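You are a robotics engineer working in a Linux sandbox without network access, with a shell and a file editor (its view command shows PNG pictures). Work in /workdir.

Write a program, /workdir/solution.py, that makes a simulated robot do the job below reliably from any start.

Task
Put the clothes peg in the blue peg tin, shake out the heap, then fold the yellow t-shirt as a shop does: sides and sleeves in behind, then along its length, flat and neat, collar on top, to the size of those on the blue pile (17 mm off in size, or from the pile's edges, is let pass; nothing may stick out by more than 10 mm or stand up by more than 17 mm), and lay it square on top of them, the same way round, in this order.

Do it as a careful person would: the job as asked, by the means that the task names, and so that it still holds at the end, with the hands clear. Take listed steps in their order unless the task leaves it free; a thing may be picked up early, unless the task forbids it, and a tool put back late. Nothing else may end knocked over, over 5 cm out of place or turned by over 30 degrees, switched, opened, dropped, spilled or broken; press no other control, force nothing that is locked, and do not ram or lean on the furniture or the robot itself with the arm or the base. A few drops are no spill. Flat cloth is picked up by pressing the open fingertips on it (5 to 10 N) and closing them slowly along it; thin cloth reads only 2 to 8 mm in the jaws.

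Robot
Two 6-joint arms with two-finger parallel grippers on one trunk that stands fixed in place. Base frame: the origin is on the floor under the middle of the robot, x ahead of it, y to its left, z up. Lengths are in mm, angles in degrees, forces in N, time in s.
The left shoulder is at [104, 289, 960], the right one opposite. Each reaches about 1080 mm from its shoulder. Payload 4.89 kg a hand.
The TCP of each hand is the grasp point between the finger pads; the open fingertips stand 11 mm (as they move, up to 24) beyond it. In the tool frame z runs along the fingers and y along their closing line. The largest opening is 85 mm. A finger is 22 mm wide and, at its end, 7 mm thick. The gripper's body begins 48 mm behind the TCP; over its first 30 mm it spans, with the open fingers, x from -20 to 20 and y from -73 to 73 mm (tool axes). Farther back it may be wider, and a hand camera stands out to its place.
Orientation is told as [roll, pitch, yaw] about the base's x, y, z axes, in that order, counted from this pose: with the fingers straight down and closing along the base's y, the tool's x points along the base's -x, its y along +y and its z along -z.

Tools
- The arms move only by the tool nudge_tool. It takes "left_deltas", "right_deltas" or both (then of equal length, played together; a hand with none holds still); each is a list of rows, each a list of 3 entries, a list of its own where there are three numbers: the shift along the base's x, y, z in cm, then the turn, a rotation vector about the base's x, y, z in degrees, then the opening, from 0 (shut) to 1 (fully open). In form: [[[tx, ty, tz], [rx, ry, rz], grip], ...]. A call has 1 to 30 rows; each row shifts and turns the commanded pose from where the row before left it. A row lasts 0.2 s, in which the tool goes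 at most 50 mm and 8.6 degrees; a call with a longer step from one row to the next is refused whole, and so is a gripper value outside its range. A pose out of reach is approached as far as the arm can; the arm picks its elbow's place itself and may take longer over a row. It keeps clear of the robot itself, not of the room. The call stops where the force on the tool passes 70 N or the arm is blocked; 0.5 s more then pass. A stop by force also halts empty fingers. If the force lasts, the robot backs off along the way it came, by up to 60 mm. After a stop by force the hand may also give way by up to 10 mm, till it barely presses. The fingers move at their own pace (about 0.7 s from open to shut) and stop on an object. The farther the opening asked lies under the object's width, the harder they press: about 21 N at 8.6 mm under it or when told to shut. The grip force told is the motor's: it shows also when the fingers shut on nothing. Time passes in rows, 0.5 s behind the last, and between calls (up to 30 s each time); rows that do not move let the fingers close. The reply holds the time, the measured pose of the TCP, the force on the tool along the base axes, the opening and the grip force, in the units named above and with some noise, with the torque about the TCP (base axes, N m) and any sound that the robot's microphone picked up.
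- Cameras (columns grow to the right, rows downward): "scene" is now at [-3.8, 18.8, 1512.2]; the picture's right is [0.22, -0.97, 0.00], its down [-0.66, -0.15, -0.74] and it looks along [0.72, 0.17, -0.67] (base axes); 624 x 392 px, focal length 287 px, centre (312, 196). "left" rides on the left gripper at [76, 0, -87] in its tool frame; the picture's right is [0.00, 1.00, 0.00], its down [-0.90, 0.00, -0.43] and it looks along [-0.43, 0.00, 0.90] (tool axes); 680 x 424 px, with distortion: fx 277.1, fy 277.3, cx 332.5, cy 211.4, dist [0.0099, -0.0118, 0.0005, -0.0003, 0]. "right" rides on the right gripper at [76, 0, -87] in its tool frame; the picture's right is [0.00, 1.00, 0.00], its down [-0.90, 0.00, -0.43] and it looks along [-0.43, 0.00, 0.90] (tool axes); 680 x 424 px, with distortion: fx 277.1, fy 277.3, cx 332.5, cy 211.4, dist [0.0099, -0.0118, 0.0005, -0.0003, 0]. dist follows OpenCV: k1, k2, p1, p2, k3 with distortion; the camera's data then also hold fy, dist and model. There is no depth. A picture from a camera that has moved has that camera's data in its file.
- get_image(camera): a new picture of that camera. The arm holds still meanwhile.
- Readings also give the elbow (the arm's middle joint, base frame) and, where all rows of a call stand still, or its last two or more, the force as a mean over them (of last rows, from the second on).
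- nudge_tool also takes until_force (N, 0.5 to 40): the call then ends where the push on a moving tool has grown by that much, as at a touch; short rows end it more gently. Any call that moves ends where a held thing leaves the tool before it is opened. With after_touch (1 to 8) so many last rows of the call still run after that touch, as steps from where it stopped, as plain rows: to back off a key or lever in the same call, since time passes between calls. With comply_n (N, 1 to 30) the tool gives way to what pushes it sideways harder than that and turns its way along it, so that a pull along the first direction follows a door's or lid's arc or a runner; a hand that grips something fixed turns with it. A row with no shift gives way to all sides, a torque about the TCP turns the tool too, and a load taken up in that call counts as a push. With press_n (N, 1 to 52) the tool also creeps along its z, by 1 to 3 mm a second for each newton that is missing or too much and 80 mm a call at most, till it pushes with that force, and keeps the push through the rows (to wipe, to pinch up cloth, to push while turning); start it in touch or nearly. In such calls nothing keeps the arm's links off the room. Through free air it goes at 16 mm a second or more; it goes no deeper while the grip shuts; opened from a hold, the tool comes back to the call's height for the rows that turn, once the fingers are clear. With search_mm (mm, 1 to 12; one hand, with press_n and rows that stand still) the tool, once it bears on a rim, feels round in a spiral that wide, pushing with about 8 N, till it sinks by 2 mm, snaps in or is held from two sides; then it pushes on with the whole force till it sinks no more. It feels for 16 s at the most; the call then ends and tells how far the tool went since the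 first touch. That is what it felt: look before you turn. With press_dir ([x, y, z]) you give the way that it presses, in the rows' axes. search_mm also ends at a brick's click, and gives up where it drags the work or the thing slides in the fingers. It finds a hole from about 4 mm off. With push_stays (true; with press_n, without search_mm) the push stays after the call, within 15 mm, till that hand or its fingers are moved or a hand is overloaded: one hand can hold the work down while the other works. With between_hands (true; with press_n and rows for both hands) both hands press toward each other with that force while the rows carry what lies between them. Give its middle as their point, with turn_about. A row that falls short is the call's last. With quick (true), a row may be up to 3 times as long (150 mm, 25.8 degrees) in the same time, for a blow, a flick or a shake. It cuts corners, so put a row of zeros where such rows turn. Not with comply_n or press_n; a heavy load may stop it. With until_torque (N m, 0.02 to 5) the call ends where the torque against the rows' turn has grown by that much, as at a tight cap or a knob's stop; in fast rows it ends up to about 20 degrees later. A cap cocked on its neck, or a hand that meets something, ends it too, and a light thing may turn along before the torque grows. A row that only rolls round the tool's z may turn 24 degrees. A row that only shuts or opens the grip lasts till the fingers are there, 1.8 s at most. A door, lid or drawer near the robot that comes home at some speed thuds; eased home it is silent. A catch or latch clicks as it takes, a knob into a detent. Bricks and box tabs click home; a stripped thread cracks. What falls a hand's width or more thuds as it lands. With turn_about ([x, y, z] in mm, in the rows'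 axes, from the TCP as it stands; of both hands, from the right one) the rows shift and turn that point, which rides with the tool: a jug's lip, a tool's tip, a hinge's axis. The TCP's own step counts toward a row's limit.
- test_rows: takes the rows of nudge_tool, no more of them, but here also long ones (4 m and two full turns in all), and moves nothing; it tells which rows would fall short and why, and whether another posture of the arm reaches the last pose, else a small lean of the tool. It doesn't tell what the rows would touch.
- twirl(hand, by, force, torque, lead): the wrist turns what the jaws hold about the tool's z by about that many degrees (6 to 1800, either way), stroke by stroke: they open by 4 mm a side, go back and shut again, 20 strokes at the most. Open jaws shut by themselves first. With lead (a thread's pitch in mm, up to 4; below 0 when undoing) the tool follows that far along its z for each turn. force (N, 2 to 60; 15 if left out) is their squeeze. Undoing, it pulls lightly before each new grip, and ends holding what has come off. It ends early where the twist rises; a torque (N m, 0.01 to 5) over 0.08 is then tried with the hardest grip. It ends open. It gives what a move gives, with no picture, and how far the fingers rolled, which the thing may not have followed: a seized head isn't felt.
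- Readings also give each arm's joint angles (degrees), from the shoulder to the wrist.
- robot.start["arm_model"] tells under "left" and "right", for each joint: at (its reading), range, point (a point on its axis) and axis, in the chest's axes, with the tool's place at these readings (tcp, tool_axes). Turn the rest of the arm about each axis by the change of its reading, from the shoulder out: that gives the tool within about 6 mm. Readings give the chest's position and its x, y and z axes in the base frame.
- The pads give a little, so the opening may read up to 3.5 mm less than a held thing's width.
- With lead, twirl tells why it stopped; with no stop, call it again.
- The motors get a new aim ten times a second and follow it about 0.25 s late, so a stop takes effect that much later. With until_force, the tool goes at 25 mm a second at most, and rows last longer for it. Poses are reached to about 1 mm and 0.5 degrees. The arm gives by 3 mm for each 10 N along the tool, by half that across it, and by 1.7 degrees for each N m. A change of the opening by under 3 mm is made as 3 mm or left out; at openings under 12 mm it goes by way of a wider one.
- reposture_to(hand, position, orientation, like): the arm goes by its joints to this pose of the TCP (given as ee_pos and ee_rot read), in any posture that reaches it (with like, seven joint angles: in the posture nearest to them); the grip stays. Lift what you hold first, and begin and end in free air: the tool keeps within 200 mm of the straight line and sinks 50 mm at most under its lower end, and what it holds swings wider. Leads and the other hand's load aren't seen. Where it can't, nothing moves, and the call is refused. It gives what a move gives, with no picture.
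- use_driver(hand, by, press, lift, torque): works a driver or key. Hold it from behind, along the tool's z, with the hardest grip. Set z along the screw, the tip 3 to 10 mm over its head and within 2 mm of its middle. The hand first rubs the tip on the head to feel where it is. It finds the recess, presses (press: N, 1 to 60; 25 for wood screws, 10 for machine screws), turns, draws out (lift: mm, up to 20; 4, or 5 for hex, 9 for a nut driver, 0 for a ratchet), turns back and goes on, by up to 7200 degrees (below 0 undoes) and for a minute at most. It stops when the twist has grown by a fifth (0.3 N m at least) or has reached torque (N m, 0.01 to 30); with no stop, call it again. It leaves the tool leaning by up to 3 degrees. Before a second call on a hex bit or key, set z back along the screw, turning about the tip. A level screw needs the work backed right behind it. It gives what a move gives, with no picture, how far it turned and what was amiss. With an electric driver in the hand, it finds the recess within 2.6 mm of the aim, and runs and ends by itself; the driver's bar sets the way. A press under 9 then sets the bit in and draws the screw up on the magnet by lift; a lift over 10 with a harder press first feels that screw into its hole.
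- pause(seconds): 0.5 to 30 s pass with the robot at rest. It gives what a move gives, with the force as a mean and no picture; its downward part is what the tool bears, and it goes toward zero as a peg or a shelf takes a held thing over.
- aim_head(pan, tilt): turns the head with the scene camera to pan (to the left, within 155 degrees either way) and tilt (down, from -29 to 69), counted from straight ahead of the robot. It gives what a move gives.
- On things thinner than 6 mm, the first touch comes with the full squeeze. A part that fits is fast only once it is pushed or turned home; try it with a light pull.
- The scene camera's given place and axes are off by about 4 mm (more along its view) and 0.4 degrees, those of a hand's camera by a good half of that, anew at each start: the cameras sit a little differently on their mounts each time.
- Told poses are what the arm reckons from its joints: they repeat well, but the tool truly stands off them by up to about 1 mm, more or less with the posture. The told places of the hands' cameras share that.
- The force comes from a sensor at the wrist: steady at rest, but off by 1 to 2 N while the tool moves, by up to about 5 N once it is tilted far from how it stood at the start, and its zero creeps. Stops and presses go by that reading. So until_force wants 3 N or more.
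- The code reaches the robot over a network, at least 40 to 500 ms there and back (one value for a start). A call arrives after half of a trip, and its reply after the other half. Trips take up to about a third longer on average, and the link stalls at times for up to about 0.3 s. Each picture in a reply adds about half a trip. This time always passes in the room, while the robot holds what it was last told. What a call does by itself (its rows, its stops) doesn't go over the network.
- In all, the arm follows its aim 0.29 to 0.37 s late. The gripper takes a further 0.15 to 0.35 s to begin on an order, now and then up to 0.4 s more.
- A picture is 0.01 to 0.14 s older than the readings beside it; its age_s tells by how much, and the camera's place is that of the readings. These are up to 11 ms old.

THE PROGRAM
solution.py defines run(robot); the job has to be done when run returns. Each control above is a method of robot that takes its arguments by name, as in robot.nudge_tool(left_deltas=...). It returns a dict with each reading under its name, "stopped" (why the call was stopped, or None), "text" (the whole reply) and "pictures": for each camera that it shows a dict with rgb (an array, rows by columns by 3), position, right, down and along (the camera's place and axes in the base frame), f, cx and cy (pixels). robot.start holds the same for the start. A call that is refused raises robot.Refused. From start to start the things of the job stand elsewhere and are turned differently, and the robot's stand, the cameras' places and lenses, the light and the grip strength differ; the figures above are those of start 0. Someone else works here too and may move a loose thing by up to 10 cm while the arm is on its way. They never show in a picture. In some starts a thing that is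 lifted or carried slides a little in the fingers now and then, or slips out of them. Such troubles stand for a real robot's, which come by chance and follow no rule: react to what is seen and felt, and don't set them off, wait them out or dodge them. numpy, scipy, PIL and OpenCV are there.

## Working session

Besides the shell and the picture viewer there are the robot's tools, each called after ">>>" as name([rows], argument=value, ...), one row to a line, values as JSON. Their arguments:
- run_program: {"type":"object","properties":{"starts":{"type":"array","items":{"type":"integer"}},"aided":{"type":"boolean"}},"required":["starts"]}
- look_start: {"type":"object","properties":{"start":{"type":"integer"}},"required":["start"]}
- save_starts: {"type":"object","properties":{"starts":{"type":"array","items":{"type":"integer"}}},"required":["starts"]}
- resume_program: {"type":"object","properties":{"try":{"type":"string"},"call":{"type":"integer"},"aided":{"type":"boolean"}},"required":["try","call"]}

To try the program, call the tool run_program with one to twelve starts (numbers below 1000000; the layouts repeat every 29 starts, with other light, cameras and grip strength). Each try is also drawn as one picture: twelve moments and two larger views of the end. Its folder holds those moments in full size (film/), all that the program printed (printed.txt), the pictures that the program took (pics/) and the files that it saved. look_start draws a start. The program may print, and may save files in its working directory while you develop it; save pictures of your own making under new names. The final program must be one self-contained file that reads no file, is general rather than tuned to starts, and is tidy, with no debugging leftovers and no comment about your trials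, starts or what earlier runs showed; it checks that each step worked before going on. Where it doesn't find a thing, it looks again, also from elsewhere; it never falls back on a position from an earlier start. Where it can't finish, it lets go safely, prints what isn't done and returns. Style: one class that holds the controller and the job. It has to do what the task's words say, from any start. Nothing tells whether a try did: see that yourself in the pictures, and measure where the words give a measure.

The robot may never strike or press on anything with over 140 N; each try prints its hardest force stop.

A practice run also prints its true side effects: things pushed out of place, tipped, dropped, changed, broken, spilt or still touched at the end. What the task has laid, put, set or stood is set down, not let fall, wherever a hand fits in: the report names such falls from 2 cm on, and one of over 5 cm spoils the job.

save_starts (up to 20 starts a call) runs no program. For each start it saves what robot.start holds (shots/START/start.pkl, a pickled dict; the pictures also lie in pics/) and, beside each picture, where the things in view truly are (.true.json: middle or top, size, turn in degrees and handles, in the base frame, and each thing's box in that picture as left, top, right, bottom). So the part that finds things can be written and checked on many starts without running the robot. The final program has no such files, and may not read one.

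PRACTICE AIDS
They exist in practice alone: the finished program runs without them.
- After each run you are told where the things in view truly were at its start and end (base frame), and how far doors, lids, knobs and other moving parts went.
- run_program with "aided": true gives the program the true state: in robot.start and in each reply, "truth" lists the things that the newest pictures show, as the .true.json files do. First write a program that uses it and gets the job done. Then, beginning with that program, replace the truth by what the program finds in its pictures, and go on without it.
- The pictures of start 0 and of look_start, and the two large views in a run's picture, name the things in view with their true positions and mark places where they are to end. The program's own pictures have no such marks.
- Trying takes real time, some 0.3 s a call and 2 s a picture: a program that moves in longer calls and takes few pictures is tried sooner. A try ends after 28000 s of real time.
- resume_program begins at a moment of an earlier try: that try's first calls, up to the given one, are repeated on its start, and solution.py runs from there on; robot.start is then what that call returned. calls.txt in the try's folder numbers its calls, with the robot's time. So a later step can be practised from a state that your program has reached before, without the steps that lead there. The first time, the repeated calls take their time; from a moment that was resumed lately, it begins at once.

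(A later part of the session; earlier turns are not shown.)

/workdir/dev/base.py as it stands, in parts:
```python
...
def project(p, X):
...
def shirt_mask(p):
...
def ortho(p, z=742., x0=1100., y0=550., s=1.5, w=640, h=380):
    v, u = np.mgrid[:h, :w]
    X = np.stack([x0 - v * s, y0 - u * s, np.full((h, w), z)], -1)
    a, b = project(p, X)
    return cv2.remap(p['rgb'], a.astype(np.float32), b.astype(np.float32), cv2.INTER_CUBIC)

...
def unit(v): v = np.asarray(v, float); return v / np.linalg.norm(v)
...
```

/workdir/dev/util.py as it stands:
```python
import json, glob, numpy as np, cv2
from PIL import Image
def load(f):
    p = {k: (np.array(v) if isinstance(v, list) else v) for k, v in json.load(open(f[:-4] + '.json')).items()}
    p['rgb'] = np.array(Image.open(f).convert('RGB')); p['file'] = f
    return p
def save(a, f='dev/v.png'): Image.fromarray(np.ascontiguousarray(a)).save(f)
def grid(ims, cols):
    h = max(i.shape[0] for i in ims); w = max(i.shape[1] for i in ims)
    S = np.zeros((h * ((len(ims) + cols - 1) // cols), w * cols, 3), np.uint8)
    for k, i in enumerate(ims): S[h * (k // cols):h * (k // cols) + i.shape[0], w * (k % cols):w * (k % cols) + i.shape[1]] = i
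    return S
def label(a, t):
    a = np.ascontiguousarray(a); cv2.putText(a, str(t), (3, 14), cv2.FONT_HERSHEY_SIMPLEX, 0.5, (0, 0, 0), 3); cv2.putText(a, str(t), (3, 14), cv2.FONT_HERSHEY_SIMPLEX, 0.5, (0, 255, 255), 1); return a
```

```bash
cd /workdir; for s in 0 1 2 4 6 7 9 12 14 16 21 24; do d=runs/008_start$s; echo $s $(grep -E "^(variant|L |pair|unreach)" $d/log.txt | cut -c1-11 | tr '\n' ' ') $(grep -E "TRUTH (diag|one|two)" $d/log.txt | grep -o "open.\{7\}") $(grep -c NOTE $d/log.txt); done; python3 - <<'E'
exec(open('dev/util.py').read())
ims=[]
for s in [0,1,2,4,6,7,9,12,14,16,21,24]:
    f=sorted(glob.glob(f'runs/008_start{s}/top_*'))
    for g in (f+[None]*3)[:3]: ims.append(label(cv2.resize(np.array(Image.open(g))[20:360,60:460],None,fx=.75,fy=.75,interpolation=cv2.INTER_AREA),f'{s} {g[-8:-4]}') if g else np.zeros((5,5,3),np.uint8))
save(grid(ims,6))
E
```

```text
0 variant 2 L 236.75101 L 417.43954 pair [np.in pair [0, 1] unreachable open': 0.69 open': 0.58 0
1 variant 1 L 259.26911 L 413.04704 pair [0, np pair [2, 3] open': 0.56 open': 0.59 open': 0.57 0
2 variant 0 L 258.57064 pair [1, np pair [0, 1] open': 0.21 open': 0.38 open': 0.41 1
4 variant 0 L 259.59425 L 410.83500 pair [0, np pair [0, 1] open': 0.63 open': 0.33 open': 0.51 0
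6 variant 0 L 350.35938 pair [np.in pair [0, 1] open': 0.21 open': 0.21 open': 0.19 4
7 variant 1 L 343.09921 L 419.28521 pair [np.in pair [0, 1] open': 0.66 open': 0.56 open': 0.53 0
9 variant 3 L 233.15561 L 444.91857 pair [np.in pair [0, 1] open': 0.66 open': 0.61 open': 0.52 0
12 variant 2 L 349.51849 L 434.12436 pair [np.in unreachable pair [0, 1] open': 0.59 open': 0.38 0
14 variant 1 L 258.37308 L 184.79829 L 410.80297 pair [0, np pair [0, 1] open': 0.53 open': 0.63 open': 0.63 1
16 variant 3 L 259.66343 L 429.27624 pair [2, np pair [0, 1] unreachable open': 0.71 open': 0.52 0
21 variant 3 L 280.46501 L 358.05517 pair [np.in unreachable pair [0, 1] unreachable open': 0.2, 0
24 variant 2 L 279.95736 L 362.21428 L 338.18658 pair [np.in pair [0, 1] open': 0.41 open': 0.38 open': 0.57 0
```

View /workdir/dev/v.png

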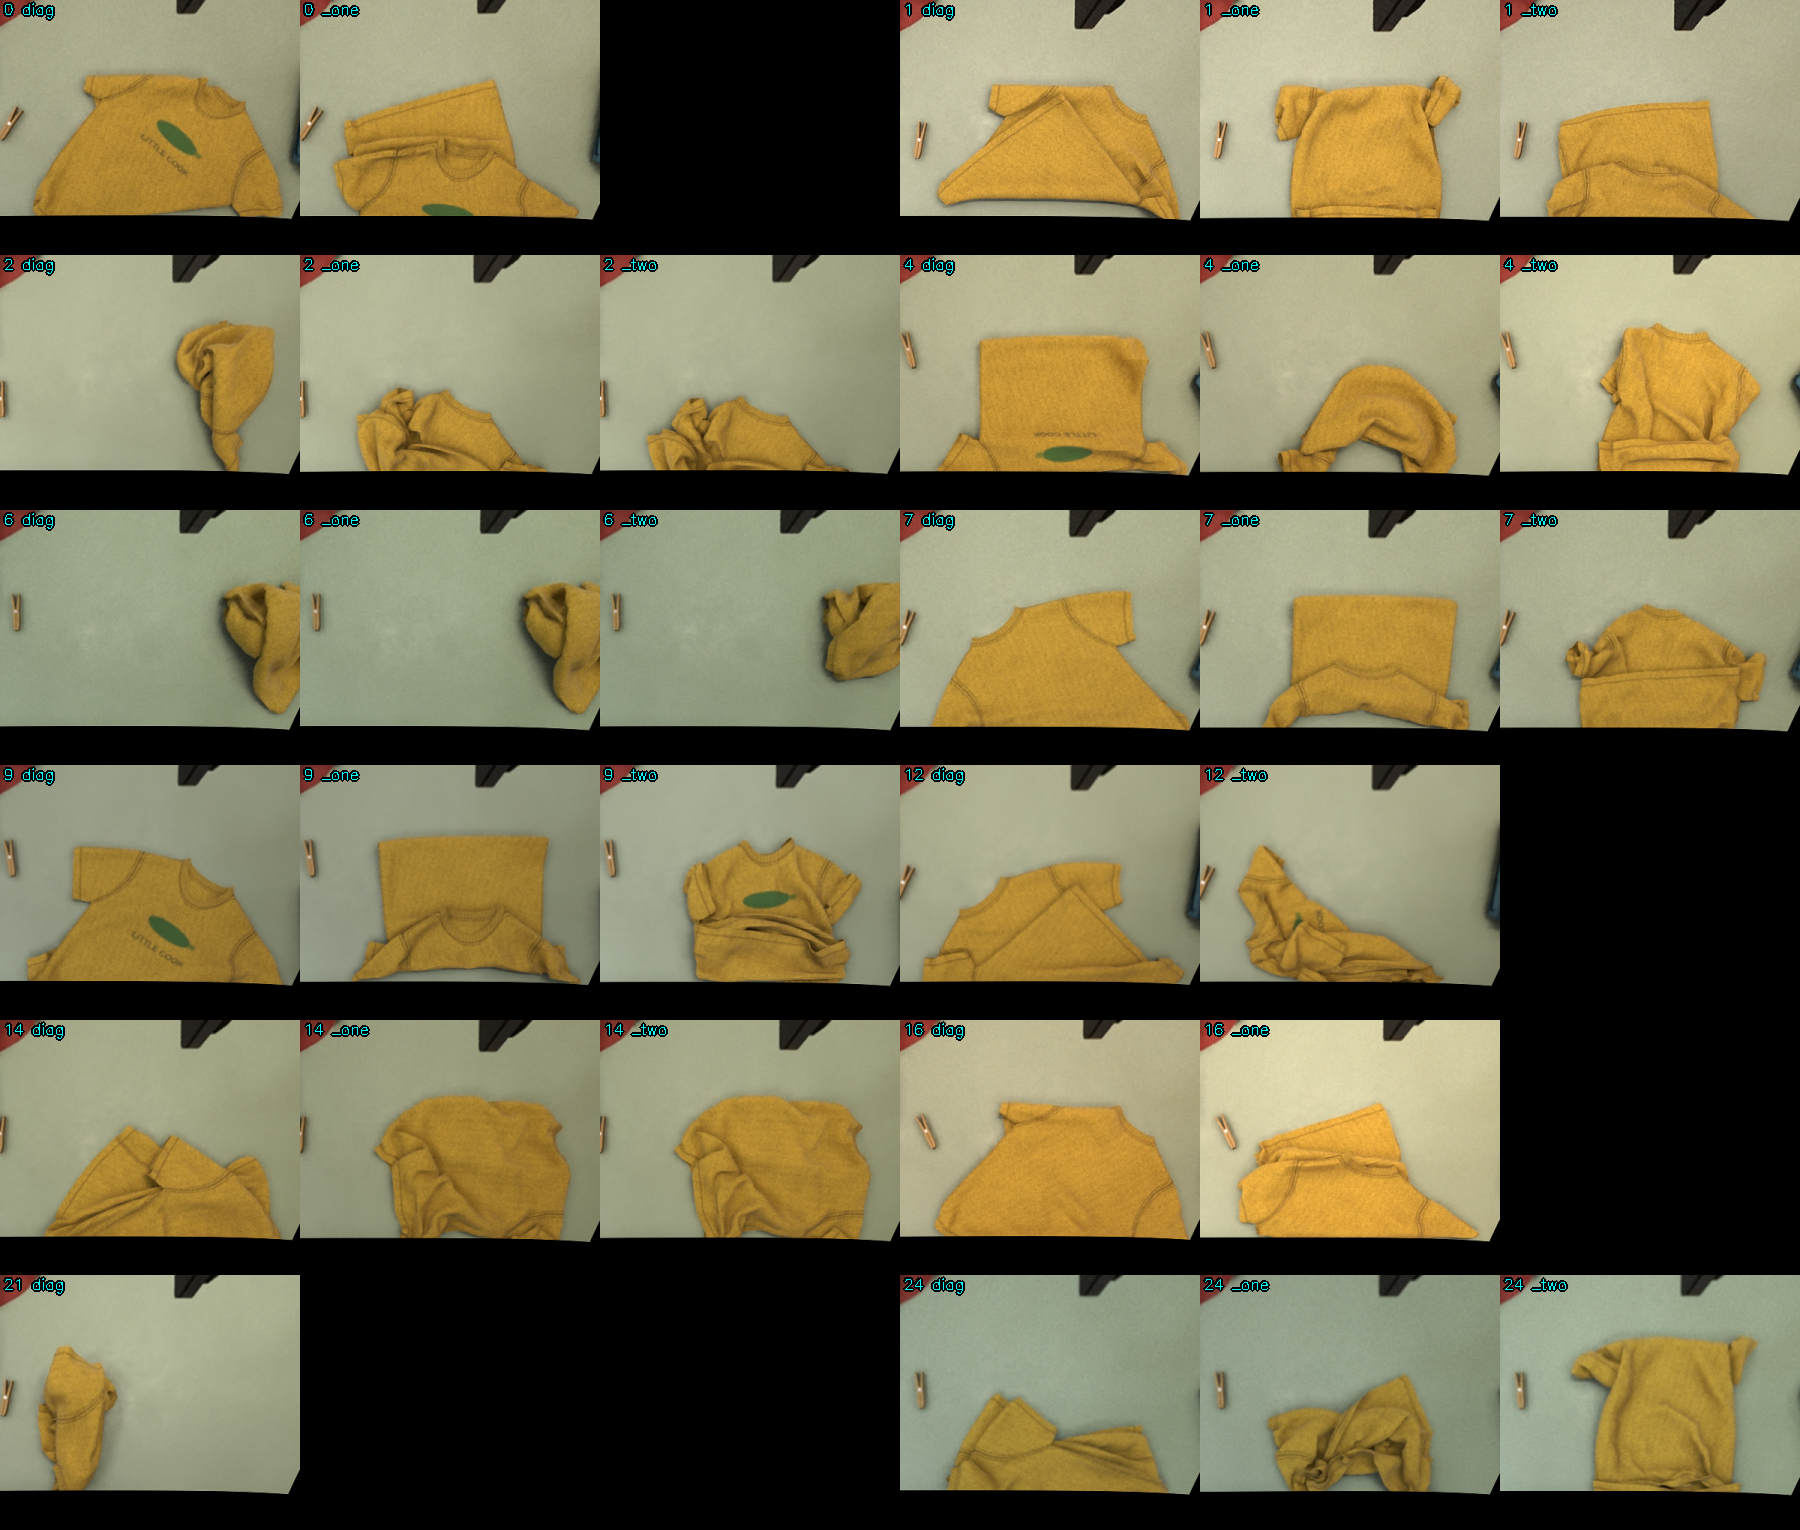

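```bash
cd /workdir; for s in 0 1 4 7 9 12 16; do echo $s $(grep -E "taut" runs/008_start$s/log.txt | awk '{print $2,$3"/"$4}' | tr '\n' ' '); done; grep -hE "^\[(down|pinch)" runs/008_start{0,1,4,7,9,16}/log.txt | sed -E 's/real=[0-9]* stop=None//; s/ \[[-0-9.]*, [-0-9.]*, ([0-9.]*)\] \[[^]]*\] F\[[-0-9.]*, [-0-9.]*, / z\1 F/g' | paste - - | cut -c1-220; for s in 2 6 21; do echo "--$s"; grep -E "^\[|NOTE|taut" runs/008_start$s/log.txt | sed -E 's/real=[0-9]* stop=None//; s/ \[[^]]*\] \[[^]]*\] F\[[^]]*\]//g' | head -16 | cut -c1-120 | tail -13 | tr '\n' ';'; echo; done; python3 - <<'E'
exec(open('dev/base.py').read()); exec(open('dev/util.py').read())
ims=[]
for s in [9,1]:
    n=int(sorted(glob.glob(f'runs/008_start{s}/top_*'))[0].split('_')[-2])
    f=[g for g in sorted(glob.glob(f'runs/008_start{s}/pics/*left.png'))]
    p=load(f[-3]); a=ortho(p,z=744,x0=1000,y0=450,s=0.7,w=830,h=600)
    for k in range(0,600,50):
        a[int(k/0.7)%600,::4]=0; a[::4,min(829,int(k/0.7))]=0
    ims.append(a)
save(grid(ims,2))
E
```

```text
0 diag 429/0.3 diag 441/0.2 diag 453/0.7 diag 465/0.7 diag 477/1.0 one 362/0.4 one 374/1.6
1 diag 425/0.1 diag 437/0.0 diag 449/0.3 diag 461/0.2 diag 473/0.3 one 232/0.8 one 244/0.2 one 256/1.2 two 362/0.1 two 374/1.0 two 386/1.9
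4 diag 423/0.4 diag 435/0.2 diag 447/0.3 diag 459/0.8 diag 471/1.0 one 232/0.4 one 244/0.3 one 256/0.4 two 232/5.1
7 diag 431/0.2 diag 443/0.4 diag 455/0.5 diag 467/1.2 diag 479/1.5 one 362/-0.1 one 374/0.0 one 386/0.1 two 232/0.4 two 244/0.8 two 256/2.7
9 diag 457/0.3 diag 469/0.4 diag 481/0.4 diag 493/1.4 diag 505/1.4 one 362/0.0 one 374/0.1 one 386/0.5 two 232/0.2 two 244/0.4 two 256/1.2
12 diag 446/0.4 diag 458/0.4 diag 470/1.0 diag 482/1.4 diag 494/2.1 two 232/0.5 two 244/0.8 two 256/0.4
16 diag 441/0.4 diag 453/0.4 diag 465/0.5 diag 477/1.2 diag 489/1.5 one 362/0.4 one 374/1.0 one 386/1.5
[down] n=37 t=68.3  L z767.5 F4.5] o=33.9 g=0.2 R z765.5 F3.1] o=34.5 g=0.2	[pinch0] n=38 t=74.2  L z768.6 F5.5] o=6.0 g=3.3 R z766.3 F6.8] o=3.9 g=20.8
[down] n=37 t=69.5  L z766.4 F4.0] o=33.6 g=0.1 R z770.1 F6.7] o=33.9 g=0.4	[pinch1] n=38 t=75.5  L z767.0 F6.5] o=6.4 g=3.7 R z770.6 F8.0] o=5.3 g=7.7
[down] n=50 t=96.8  L z766.7 F8.8] o=34.4 g=0.9 R z767.4 F7.1] o=33.9 g=0.5	[pinch1] n=51 t=99.4  L z767.8 F7.4] o=4.5 g=33.8 R z768.3 F7.1] o=2.5 g=33.6
[down] n=37 t=66.0  L z765.8 F4.0] o=34.4 g=0.3 R z767.0 F1.7] o=34.0 g=0.6	[pinch0] n=38 t=68.7  L z766.5 F7.1] o=2.7 g=37.6 R z767.7 F3.8] o=3.6 g=37.7
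[down] n=50 t=92.7  L z766.9 F5.1] o=34.4 g=0.5 R z767.2 F6.5] o=34.4 g=0.5	[pinch0] n=51 t=98.6  L z767.8 F7.4] o=5.2 g=4.9 R z767.6 F7.5] o=4.0 g=37.4
[down] n=37 t=61.7  L z765.2 F2.1] o=34.6 g=0.1 R z767.3 F3.3] o=34.9 g=0.2	[pinch1] n=38 t=67.6  L z765.7 F6.9] o=3.5 g=11.2 R z767.8 F7.5] o=2.9 g=7.8
[down] n=50 t=85.9  L z766.6 F6.6] o=34.6 g=0.1 R z765.2 F6.7] o=33.9 g=1.2	[pinch1] n=51 t=91.8  L z767.7 F7.1] o=3.2 g=37.8 R z766.5 F6.1] o=7.0 g=4.5
[down] n=37 t=65.0  L z766.1 F3.4] o=34.0 g=0.6 R z765.4 F5.8] o=33.5 g=0.9	[pinch1] n=38 t=71.1  L z766.6 F6.5] o=3.6 g=9.9 R z766.1 F7.7] o=4.4 g=6.4
[down] n=50 t=94.0  L z767.1 F8.4] o=34.8 g=0.9 R z769.0 F7.2] o=34.0 g=1.1	[pinch1] n=51 t=96.9  L z768.5 F7.2] o=2.0 g=43.8 R z770.0 F7.7] o=2.0 g=43.7
[down] n=37 t=69.1  L z767.3 F5.5] o=34.1 g=0.3 R z765.4 F3.1] o=34.1 g=0.2	[pinch1] n=38 t=71.1  L z768.1 F5.6] o=2.5 g=24.6 R z766.1 F6.8] o=3.1 g=25.2
--2
[took] n=10 t=23.4  L o=4.8 g=41.2 R o=2.5 g=40.5;[swap] n=12 t=28.9  L o=84.7 g=0.1 R o=2.5 g=40.5;[shake] n=13 t=30.6  L o=84.7 g=0.1 R o=2.5 g=41.3;[pre] n=16 t=32.7  L o=84.7 g=0.1 R o=2.5 g=40.5;[took] n=19 t=35.9  L o=0.0 g=29.3 R o=2.5 g=40.6;[pre] n=23 t=40.0  L o=85.1 g=0.0 R o=2.5 g=40.7;[took] n=26 t=43.1  L o=0.0 g=30.4 R o=2.5 g=41.0;[spread] n=28 t=48.7  L o=85.1 g=0.1 R o=2.5 g=40.9;  taut diag 271 0.2 85.1 2.5;  taut diag 283 0.2 85.1 2.5;  taut diag 295 -0.2 85.1 2.5;  taut diag 307 0.5 85.1 2.5;  taut diag 319 0.0 85.1 2.5;
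--6
[took] n=10 t=24.0  L o=5.6 g=3.9 R o=2.8 g=7.8;[swap] n=12 t=29.5  L o=85.2 g=0.0 R o=2.8 g=8.0;[shake] n=13 t=31.2  L o=85.2 g=0.1 R o=2.8 g=7.7;[pre] n=16 t=33.5  L o=85.2 g=0.0 R o=2.8 g=8.3;[took] n=19 t=36.9  L o=0.0 g=29.7 R o=2.8 g=8.0;[pre] n=23 t=41.7  L o=85.2 g=0.1 R o=2.8 g=8.2;[took] n=26 t=45.0  L o=0.0 g=29.4 R o=2.8 g=8.0;[spread] n=28 t=50.4  L o=84.9 g=0.1 R o=2.8 g=7.9;  taut diag 362 0.4 84.9 2.8;  taut diag 374 -0.1 84.9 2.8;  taut diag 386 0.4 84.9 2.8;  taut diag 398 0.2 84.9 2.8;  taut diag 410 0.2 84.9 2.8;
--21
[took] n=10 t=19.0  L o=4.1 g=40.7 R o=6.0 g=31.3;[swap] n=12 t=24.2  L o=85.2 g=0.1 R o=6.0 g=31.1;[shake] n=13 t=26.0  L o=85.2 g=0.1 R o=6.0 g=30.8;[pre] n=16 t=27.8  L o=85.2 g=0.0 R o=6.0 g=30.8;[took] n=19 t=31.9  L o=3.1 g=26.9 R o=6.0 g=31.5;[swap] n=21 t=37.5  L o=3.1 g=26.4 R o=85.2 g=0.1;[shake] n=22 t=39.4  L o=3.1 g=26.7 R o=85.2 g=0.0;[pre] n=25 t=41.4  L o=3.1 g=26.9 R o=85.2 g=0.1;[took] n=28 t=45.5  L o=3.1 g=26.8 R o=0.0 g=33.8;[spread] n=30 t=50.8  L o=3.1 g=26.3 R o=85.2 g=0.0;  taut diag 370 -0.2 3.1 85.2;  taut diag 382 0.1 3.1 85.2;  taut diag 394 -0.4 3.1 85.2;
```

View /workdir/dev/v.png

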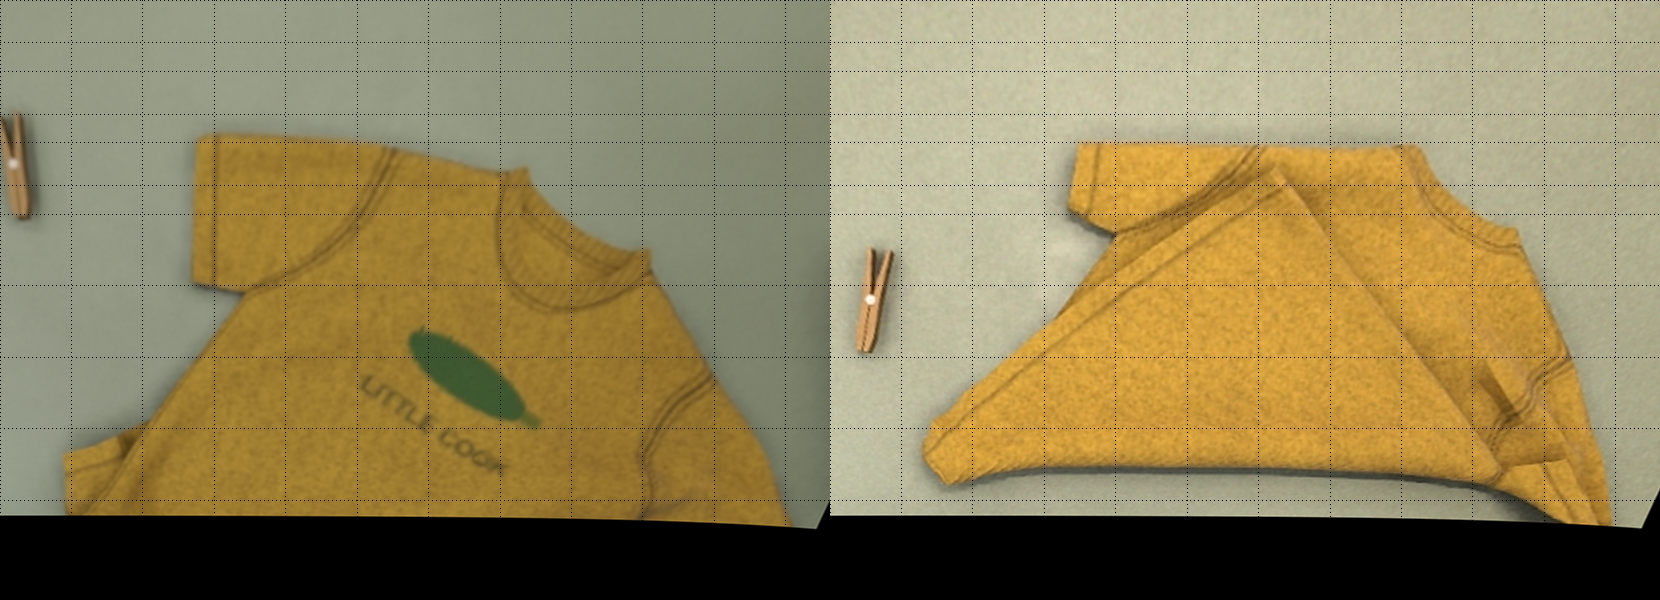

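```bash
cd /workdir
cat > dev/p1.py <<'E'
exec(open('dev/base.py').read()); exec(open('dev/util.py').read())
X0, Y0, MM, NX, NY = 540., -620., 2., 320, 640
GX, GY = np.meshgrid(X0 + MM * np.arange(NX), Y0 + MM * np.arange(NY), indexing='ij')
HALF = [(0, 15), (28, 11), (52, 0), (62, 9), (137, 43), (252, 116), (197, 200), (163, 185), (163, 448)]
OUTLINE = np.array(HALF + [(-u, v) for u, v in HALF[:0:-1]], float)
def finger_free(p, a, b):
    x, y = np.abs((a - p['cx']) / p['f']), (b - p['cy']) / p['f']
    return ~(((y > 0.12) & (x > 0.30) & (x < 0.56 + 1.45 * np.maximum(y - 0.2, 0))) | (y > 0.56))
def top(pics, z=743.):
    num = np.zeros((NX, NY), np.float32); den = num.copy(); gr = num.copy()
    for p in pics:
        a, b = (q.astype(np.float32) for q in project(p, np.stack([GX, GY, np.full_like(GX, z)], -1)))
        ok = (a > 1) & (a < p['rgb'].shape[1] - 2) & (b > 1) & (b < p['rgb'].shape[0] - 2) & finger_free(p, a, b)
        num += ok * cv2.remap(shirt_mask(p).astype(np.float32), a, b, cv2.INTER_LINEAR); den += ok
    return num / np.maximum(den, 1) > 0.55, den > 0
def place(pose, uv):
    c, s = np.cos(pose[2]), np.sin(pose[2]); uv = np.asarray(uv, float)
    return np.stack([pose[0] - uv[..., 0] * s - uv[..., 1] * c, pose[1] + uv[..., 0] * c - uv[..., 1] * s], -1)
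def sample(img, P):
    i = np.clip((P[..., 0] - X0) / MM, 0, NX - 1); j = np.clip((P[..., 1] - Y0) / MM, 0, NY - 1)
    return cv2.remap(img.astype(np.float32), j.astype(np.float32).reshape(1, -1), i.astype(np.float32).reshape(1, -1), cv2.INTER_LINEAR).reshape(i.shape)
def rim(poly, step=6.):
    P, N = [], []
    for a, b in zip(poly, np.roll(poly, -1, 0)):
        n = max(1, int(round(np.linalg.norm(b - a) / step))); t = (np.arange(n) + .5) / n
        P.append(a + t[:, None] * (b - a)); d = unit(b - a); N.append(np.tile([d[1], -d[0]], (n, 1)))
    return np.concatenate(P), np.concatenate(N)
def sdf(m):
    m = m.astype(np.uint8)
    return MM * (cv2.distanceTransform(1 - m, cv2.DIST_L2, 5) - cv2.distanceTransform(m, cv2.DIST_L2, 5)) - MM * (.5 - m)
def fit(m, P, N, W, inner):
    D = sdf(m)
    i, j = np.nonzero(m[::2, ::2])
    small = cv2.resize(m.astype(np.float32), None, fx=.5, fy=.5, interpolation=cv2.INTER_AREA)[i.min():i.max() + 1, j.min():j.max() + 1]
    small = np.pad(small, 15); org = np.array([X0 + 1 + 4 * (i.min() - 15), Y0 + 1 + 4 * (j.min() - 15)])
    pts = np.concatenate([P - 6 * N, P + 6 * N, P + 14 * N, inner]); w = np.concatenate([W / W.sum(), -.5 * W / W.sum(), -.5 * W / W.sum(), np.full(len(inner), .5 / len(inner))])
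    mid = P.mean(0); cands = []
    for a in np.radians(np.arange(0, 360, 4)):
        q = np.round(place((0, 0, a), pts - mid) / 4).astype(int); r = np.abs(q).max()
        K = np.zeros((2 * r + 1, 2 * r + 1), np.float32); np.add.at(K, (q[:, 0] + r, q[:, 1] + r), w)
        S = cv2.filter2D(small, -1, K, borderType=cv2.BORDER_CONSTANT)
        k = np.unravel_index(S.argmax(), S.shape)
        cands.append((S[k], np.array([*(org + 4 * np.array(k) - place((0, 0, a), mid)), a])))
    cands.sort(key=lambda c: -c[0]); best = []
    for _, pose in cands[:8]:
        for sc in (8, 8, 6, 4, 4, 3):
            Q = place(pose, P); n = place((0, 0, pose[2]), N); d = sample(D, Q)
            c = Q.mean(0); J = np.column_stack([n, (Q - c)[:, 0] * n[:, 1] - (Q - c)[:, 1] * n[:, 0]])
            k = W / (1 + (d / sc) ** 2) ** 2
            s = np.linalg.solve(J.T @ (k[:, None] * J) + np.diag([.3, .3, 3e3]), -J.T @ (k * d))
            o = pose[:2] - c; pose = np.array([*(pose[:2] + s[:2] + s[2] * np.array([-o[1], o[0]])), pose[2] + s[2]])
        d = sample(D, place(pose, P))
        score = W @ np.exp(-(d / 4.5) ** 2) / W.sum() * sample(m, place(pose, inner)).mean()
        best.append((score, pose))
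    best.sort(key=lambda c: -c[0])
    return best[0]
P, N = rim(OUTLINE)
k = (P[:, 1] < 100)
CP, CN = P[k], N[k]; CW = np.where(np.abs(CP[:, 0]) < 75, 2.5, np.where(np.abs(CP[:, 0]) < 150, 1, .5))
CI = np.array([(u, v) for u in range(-120, 121, 20) for v in (55, 75)], float)
if __name__ == '__main__':
    ims = []
    for d in sorted(glob.glob('runs/006_*')) + sorted(glob.glob('runs/008_*')):
        fs = sorted(glob.glob(d + '/pics/*.png'))[3:]
        pairs = [(a, b) for a, b in zip(fs, fs[1:]) if 'left' in a and 'right' in b]
        for pr in pairs[:1] if '006' in d else pairs[:2]:
            ps = [load(f) for f in pr]; t = time.time()
            m, ok = top(ps); sc, pose = fit(m, CP, CN, CW, CI); t = time.time() - t
            a, b = (q.astype(np.float32) for q in project(ps[0], np.stack([GX, GY, np.full_like(GX, 743)], -1)))
            im = cv2.remap(ps[0]['rgb'], a, b, cv2.INTER_LINEAR); im[~m] //= 2
            Q = (place(pose, OUTLINE) - [X0, Y0]) / MM
            cv2.polylines(im, [np.round(Q[:, ::-1]).astype(np.int32)], True, (255, 0, 255) if sc > .62 else (0, 0, 255), 1)
            ims.append(label(im[20:230, 260:540][::-1, ::-1], f'{d[7:]} {sc:.2f}'))
    print(t); save(grid(ims, 7))
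E
python3 dev/p1.py
```

```text
0.23100686073303223
```

View /workdir/dev/v.png

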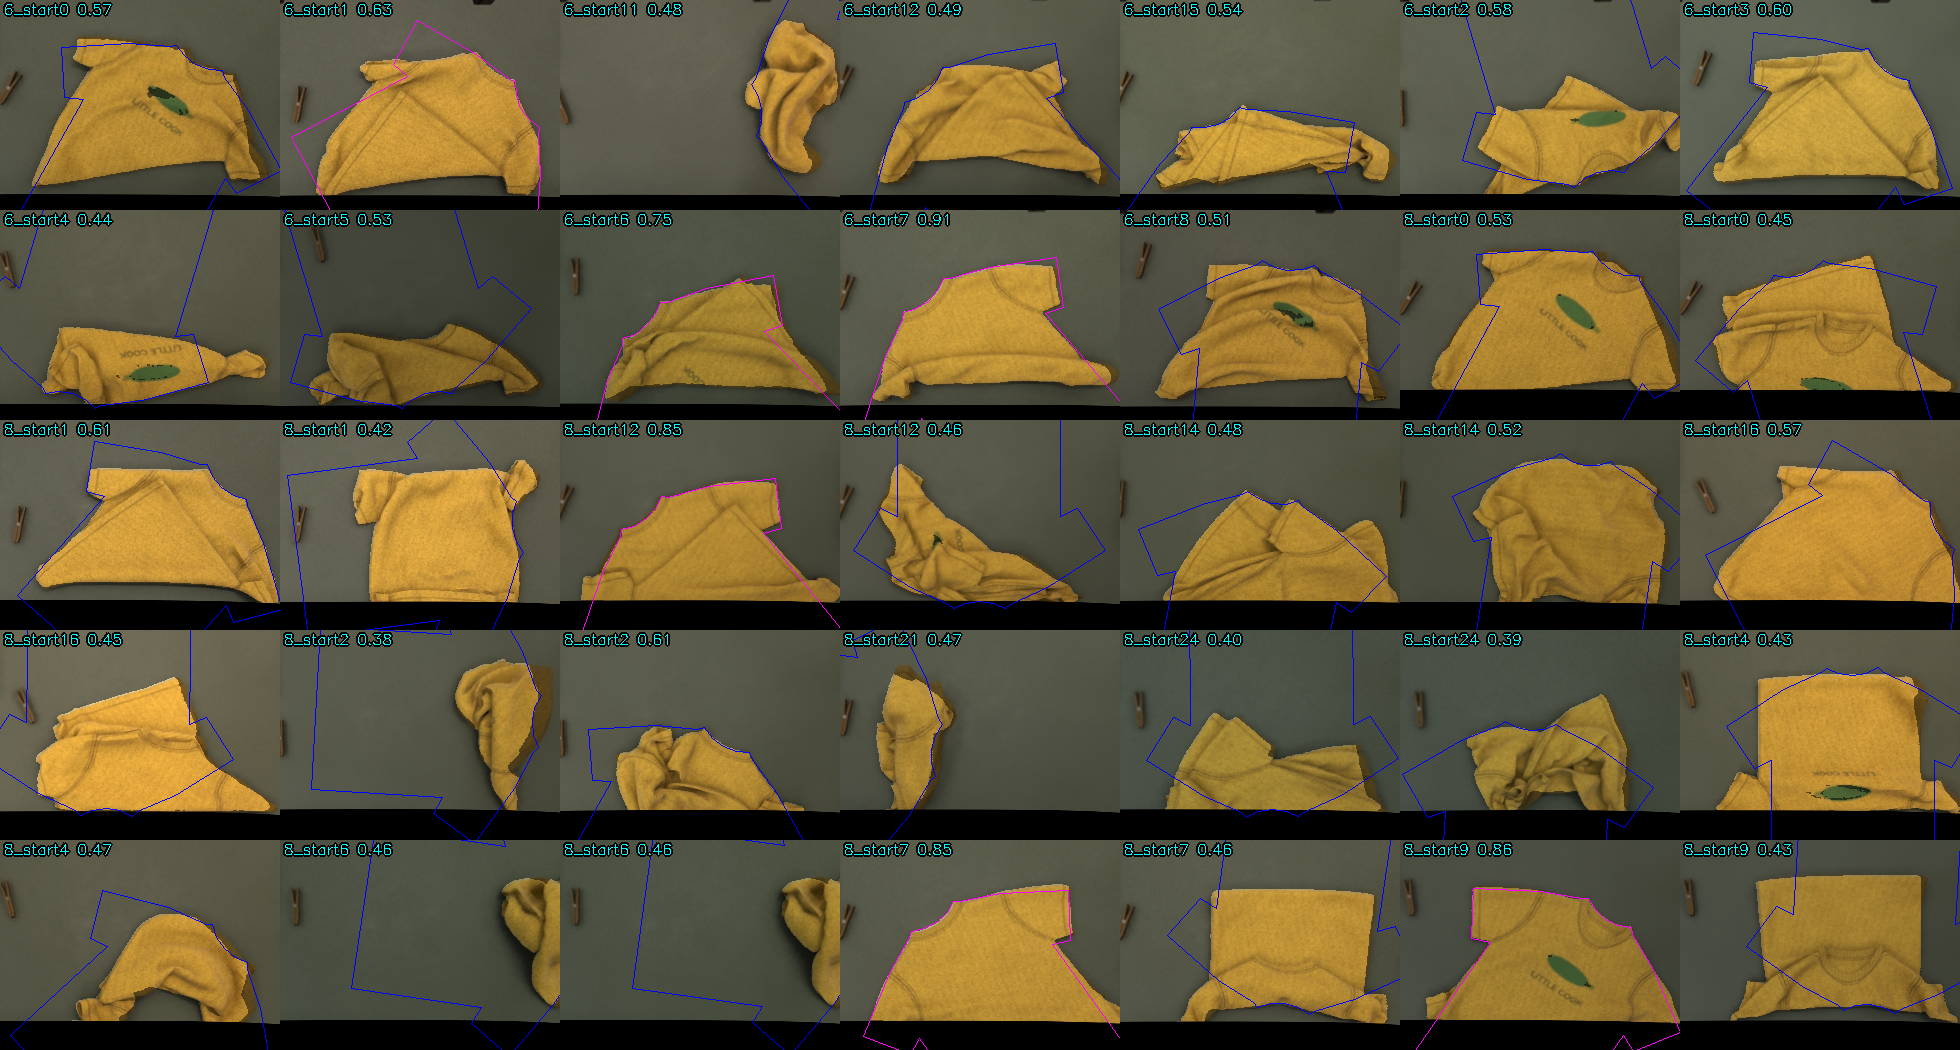

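```bash
cd /workdir; ls; ls runs; wc -l dev/*.py
```

```text
__pycache__
dev
pics
runs
shots
solution.py
start0
002_start1
004_start0
005_start0
005_start1
005_start11
005_start6
006_start0
006_start1
006_start11
006_start12
006_start15
006_start2
006_start3
006_start4
006_start5
006_start6
006_start7
006_start8
007_start0
008_start0
008_start1
008_start12
008_start14
008_start16
008_start2
008_start21
008_start24
008_start4
008_start6
008_start7
008_start9
  163 dev/base.py
   13 dev/col.py
   17 dev/e1.py
   47 dev/e2.py
   82 dev/e3.py
   21 dev/e4.py
  106 dev/e5.py
   17 dev/list.py
   74 dev/p1.py
   10 dev/sheet.py
   14 dev/util.py
  564 total
```

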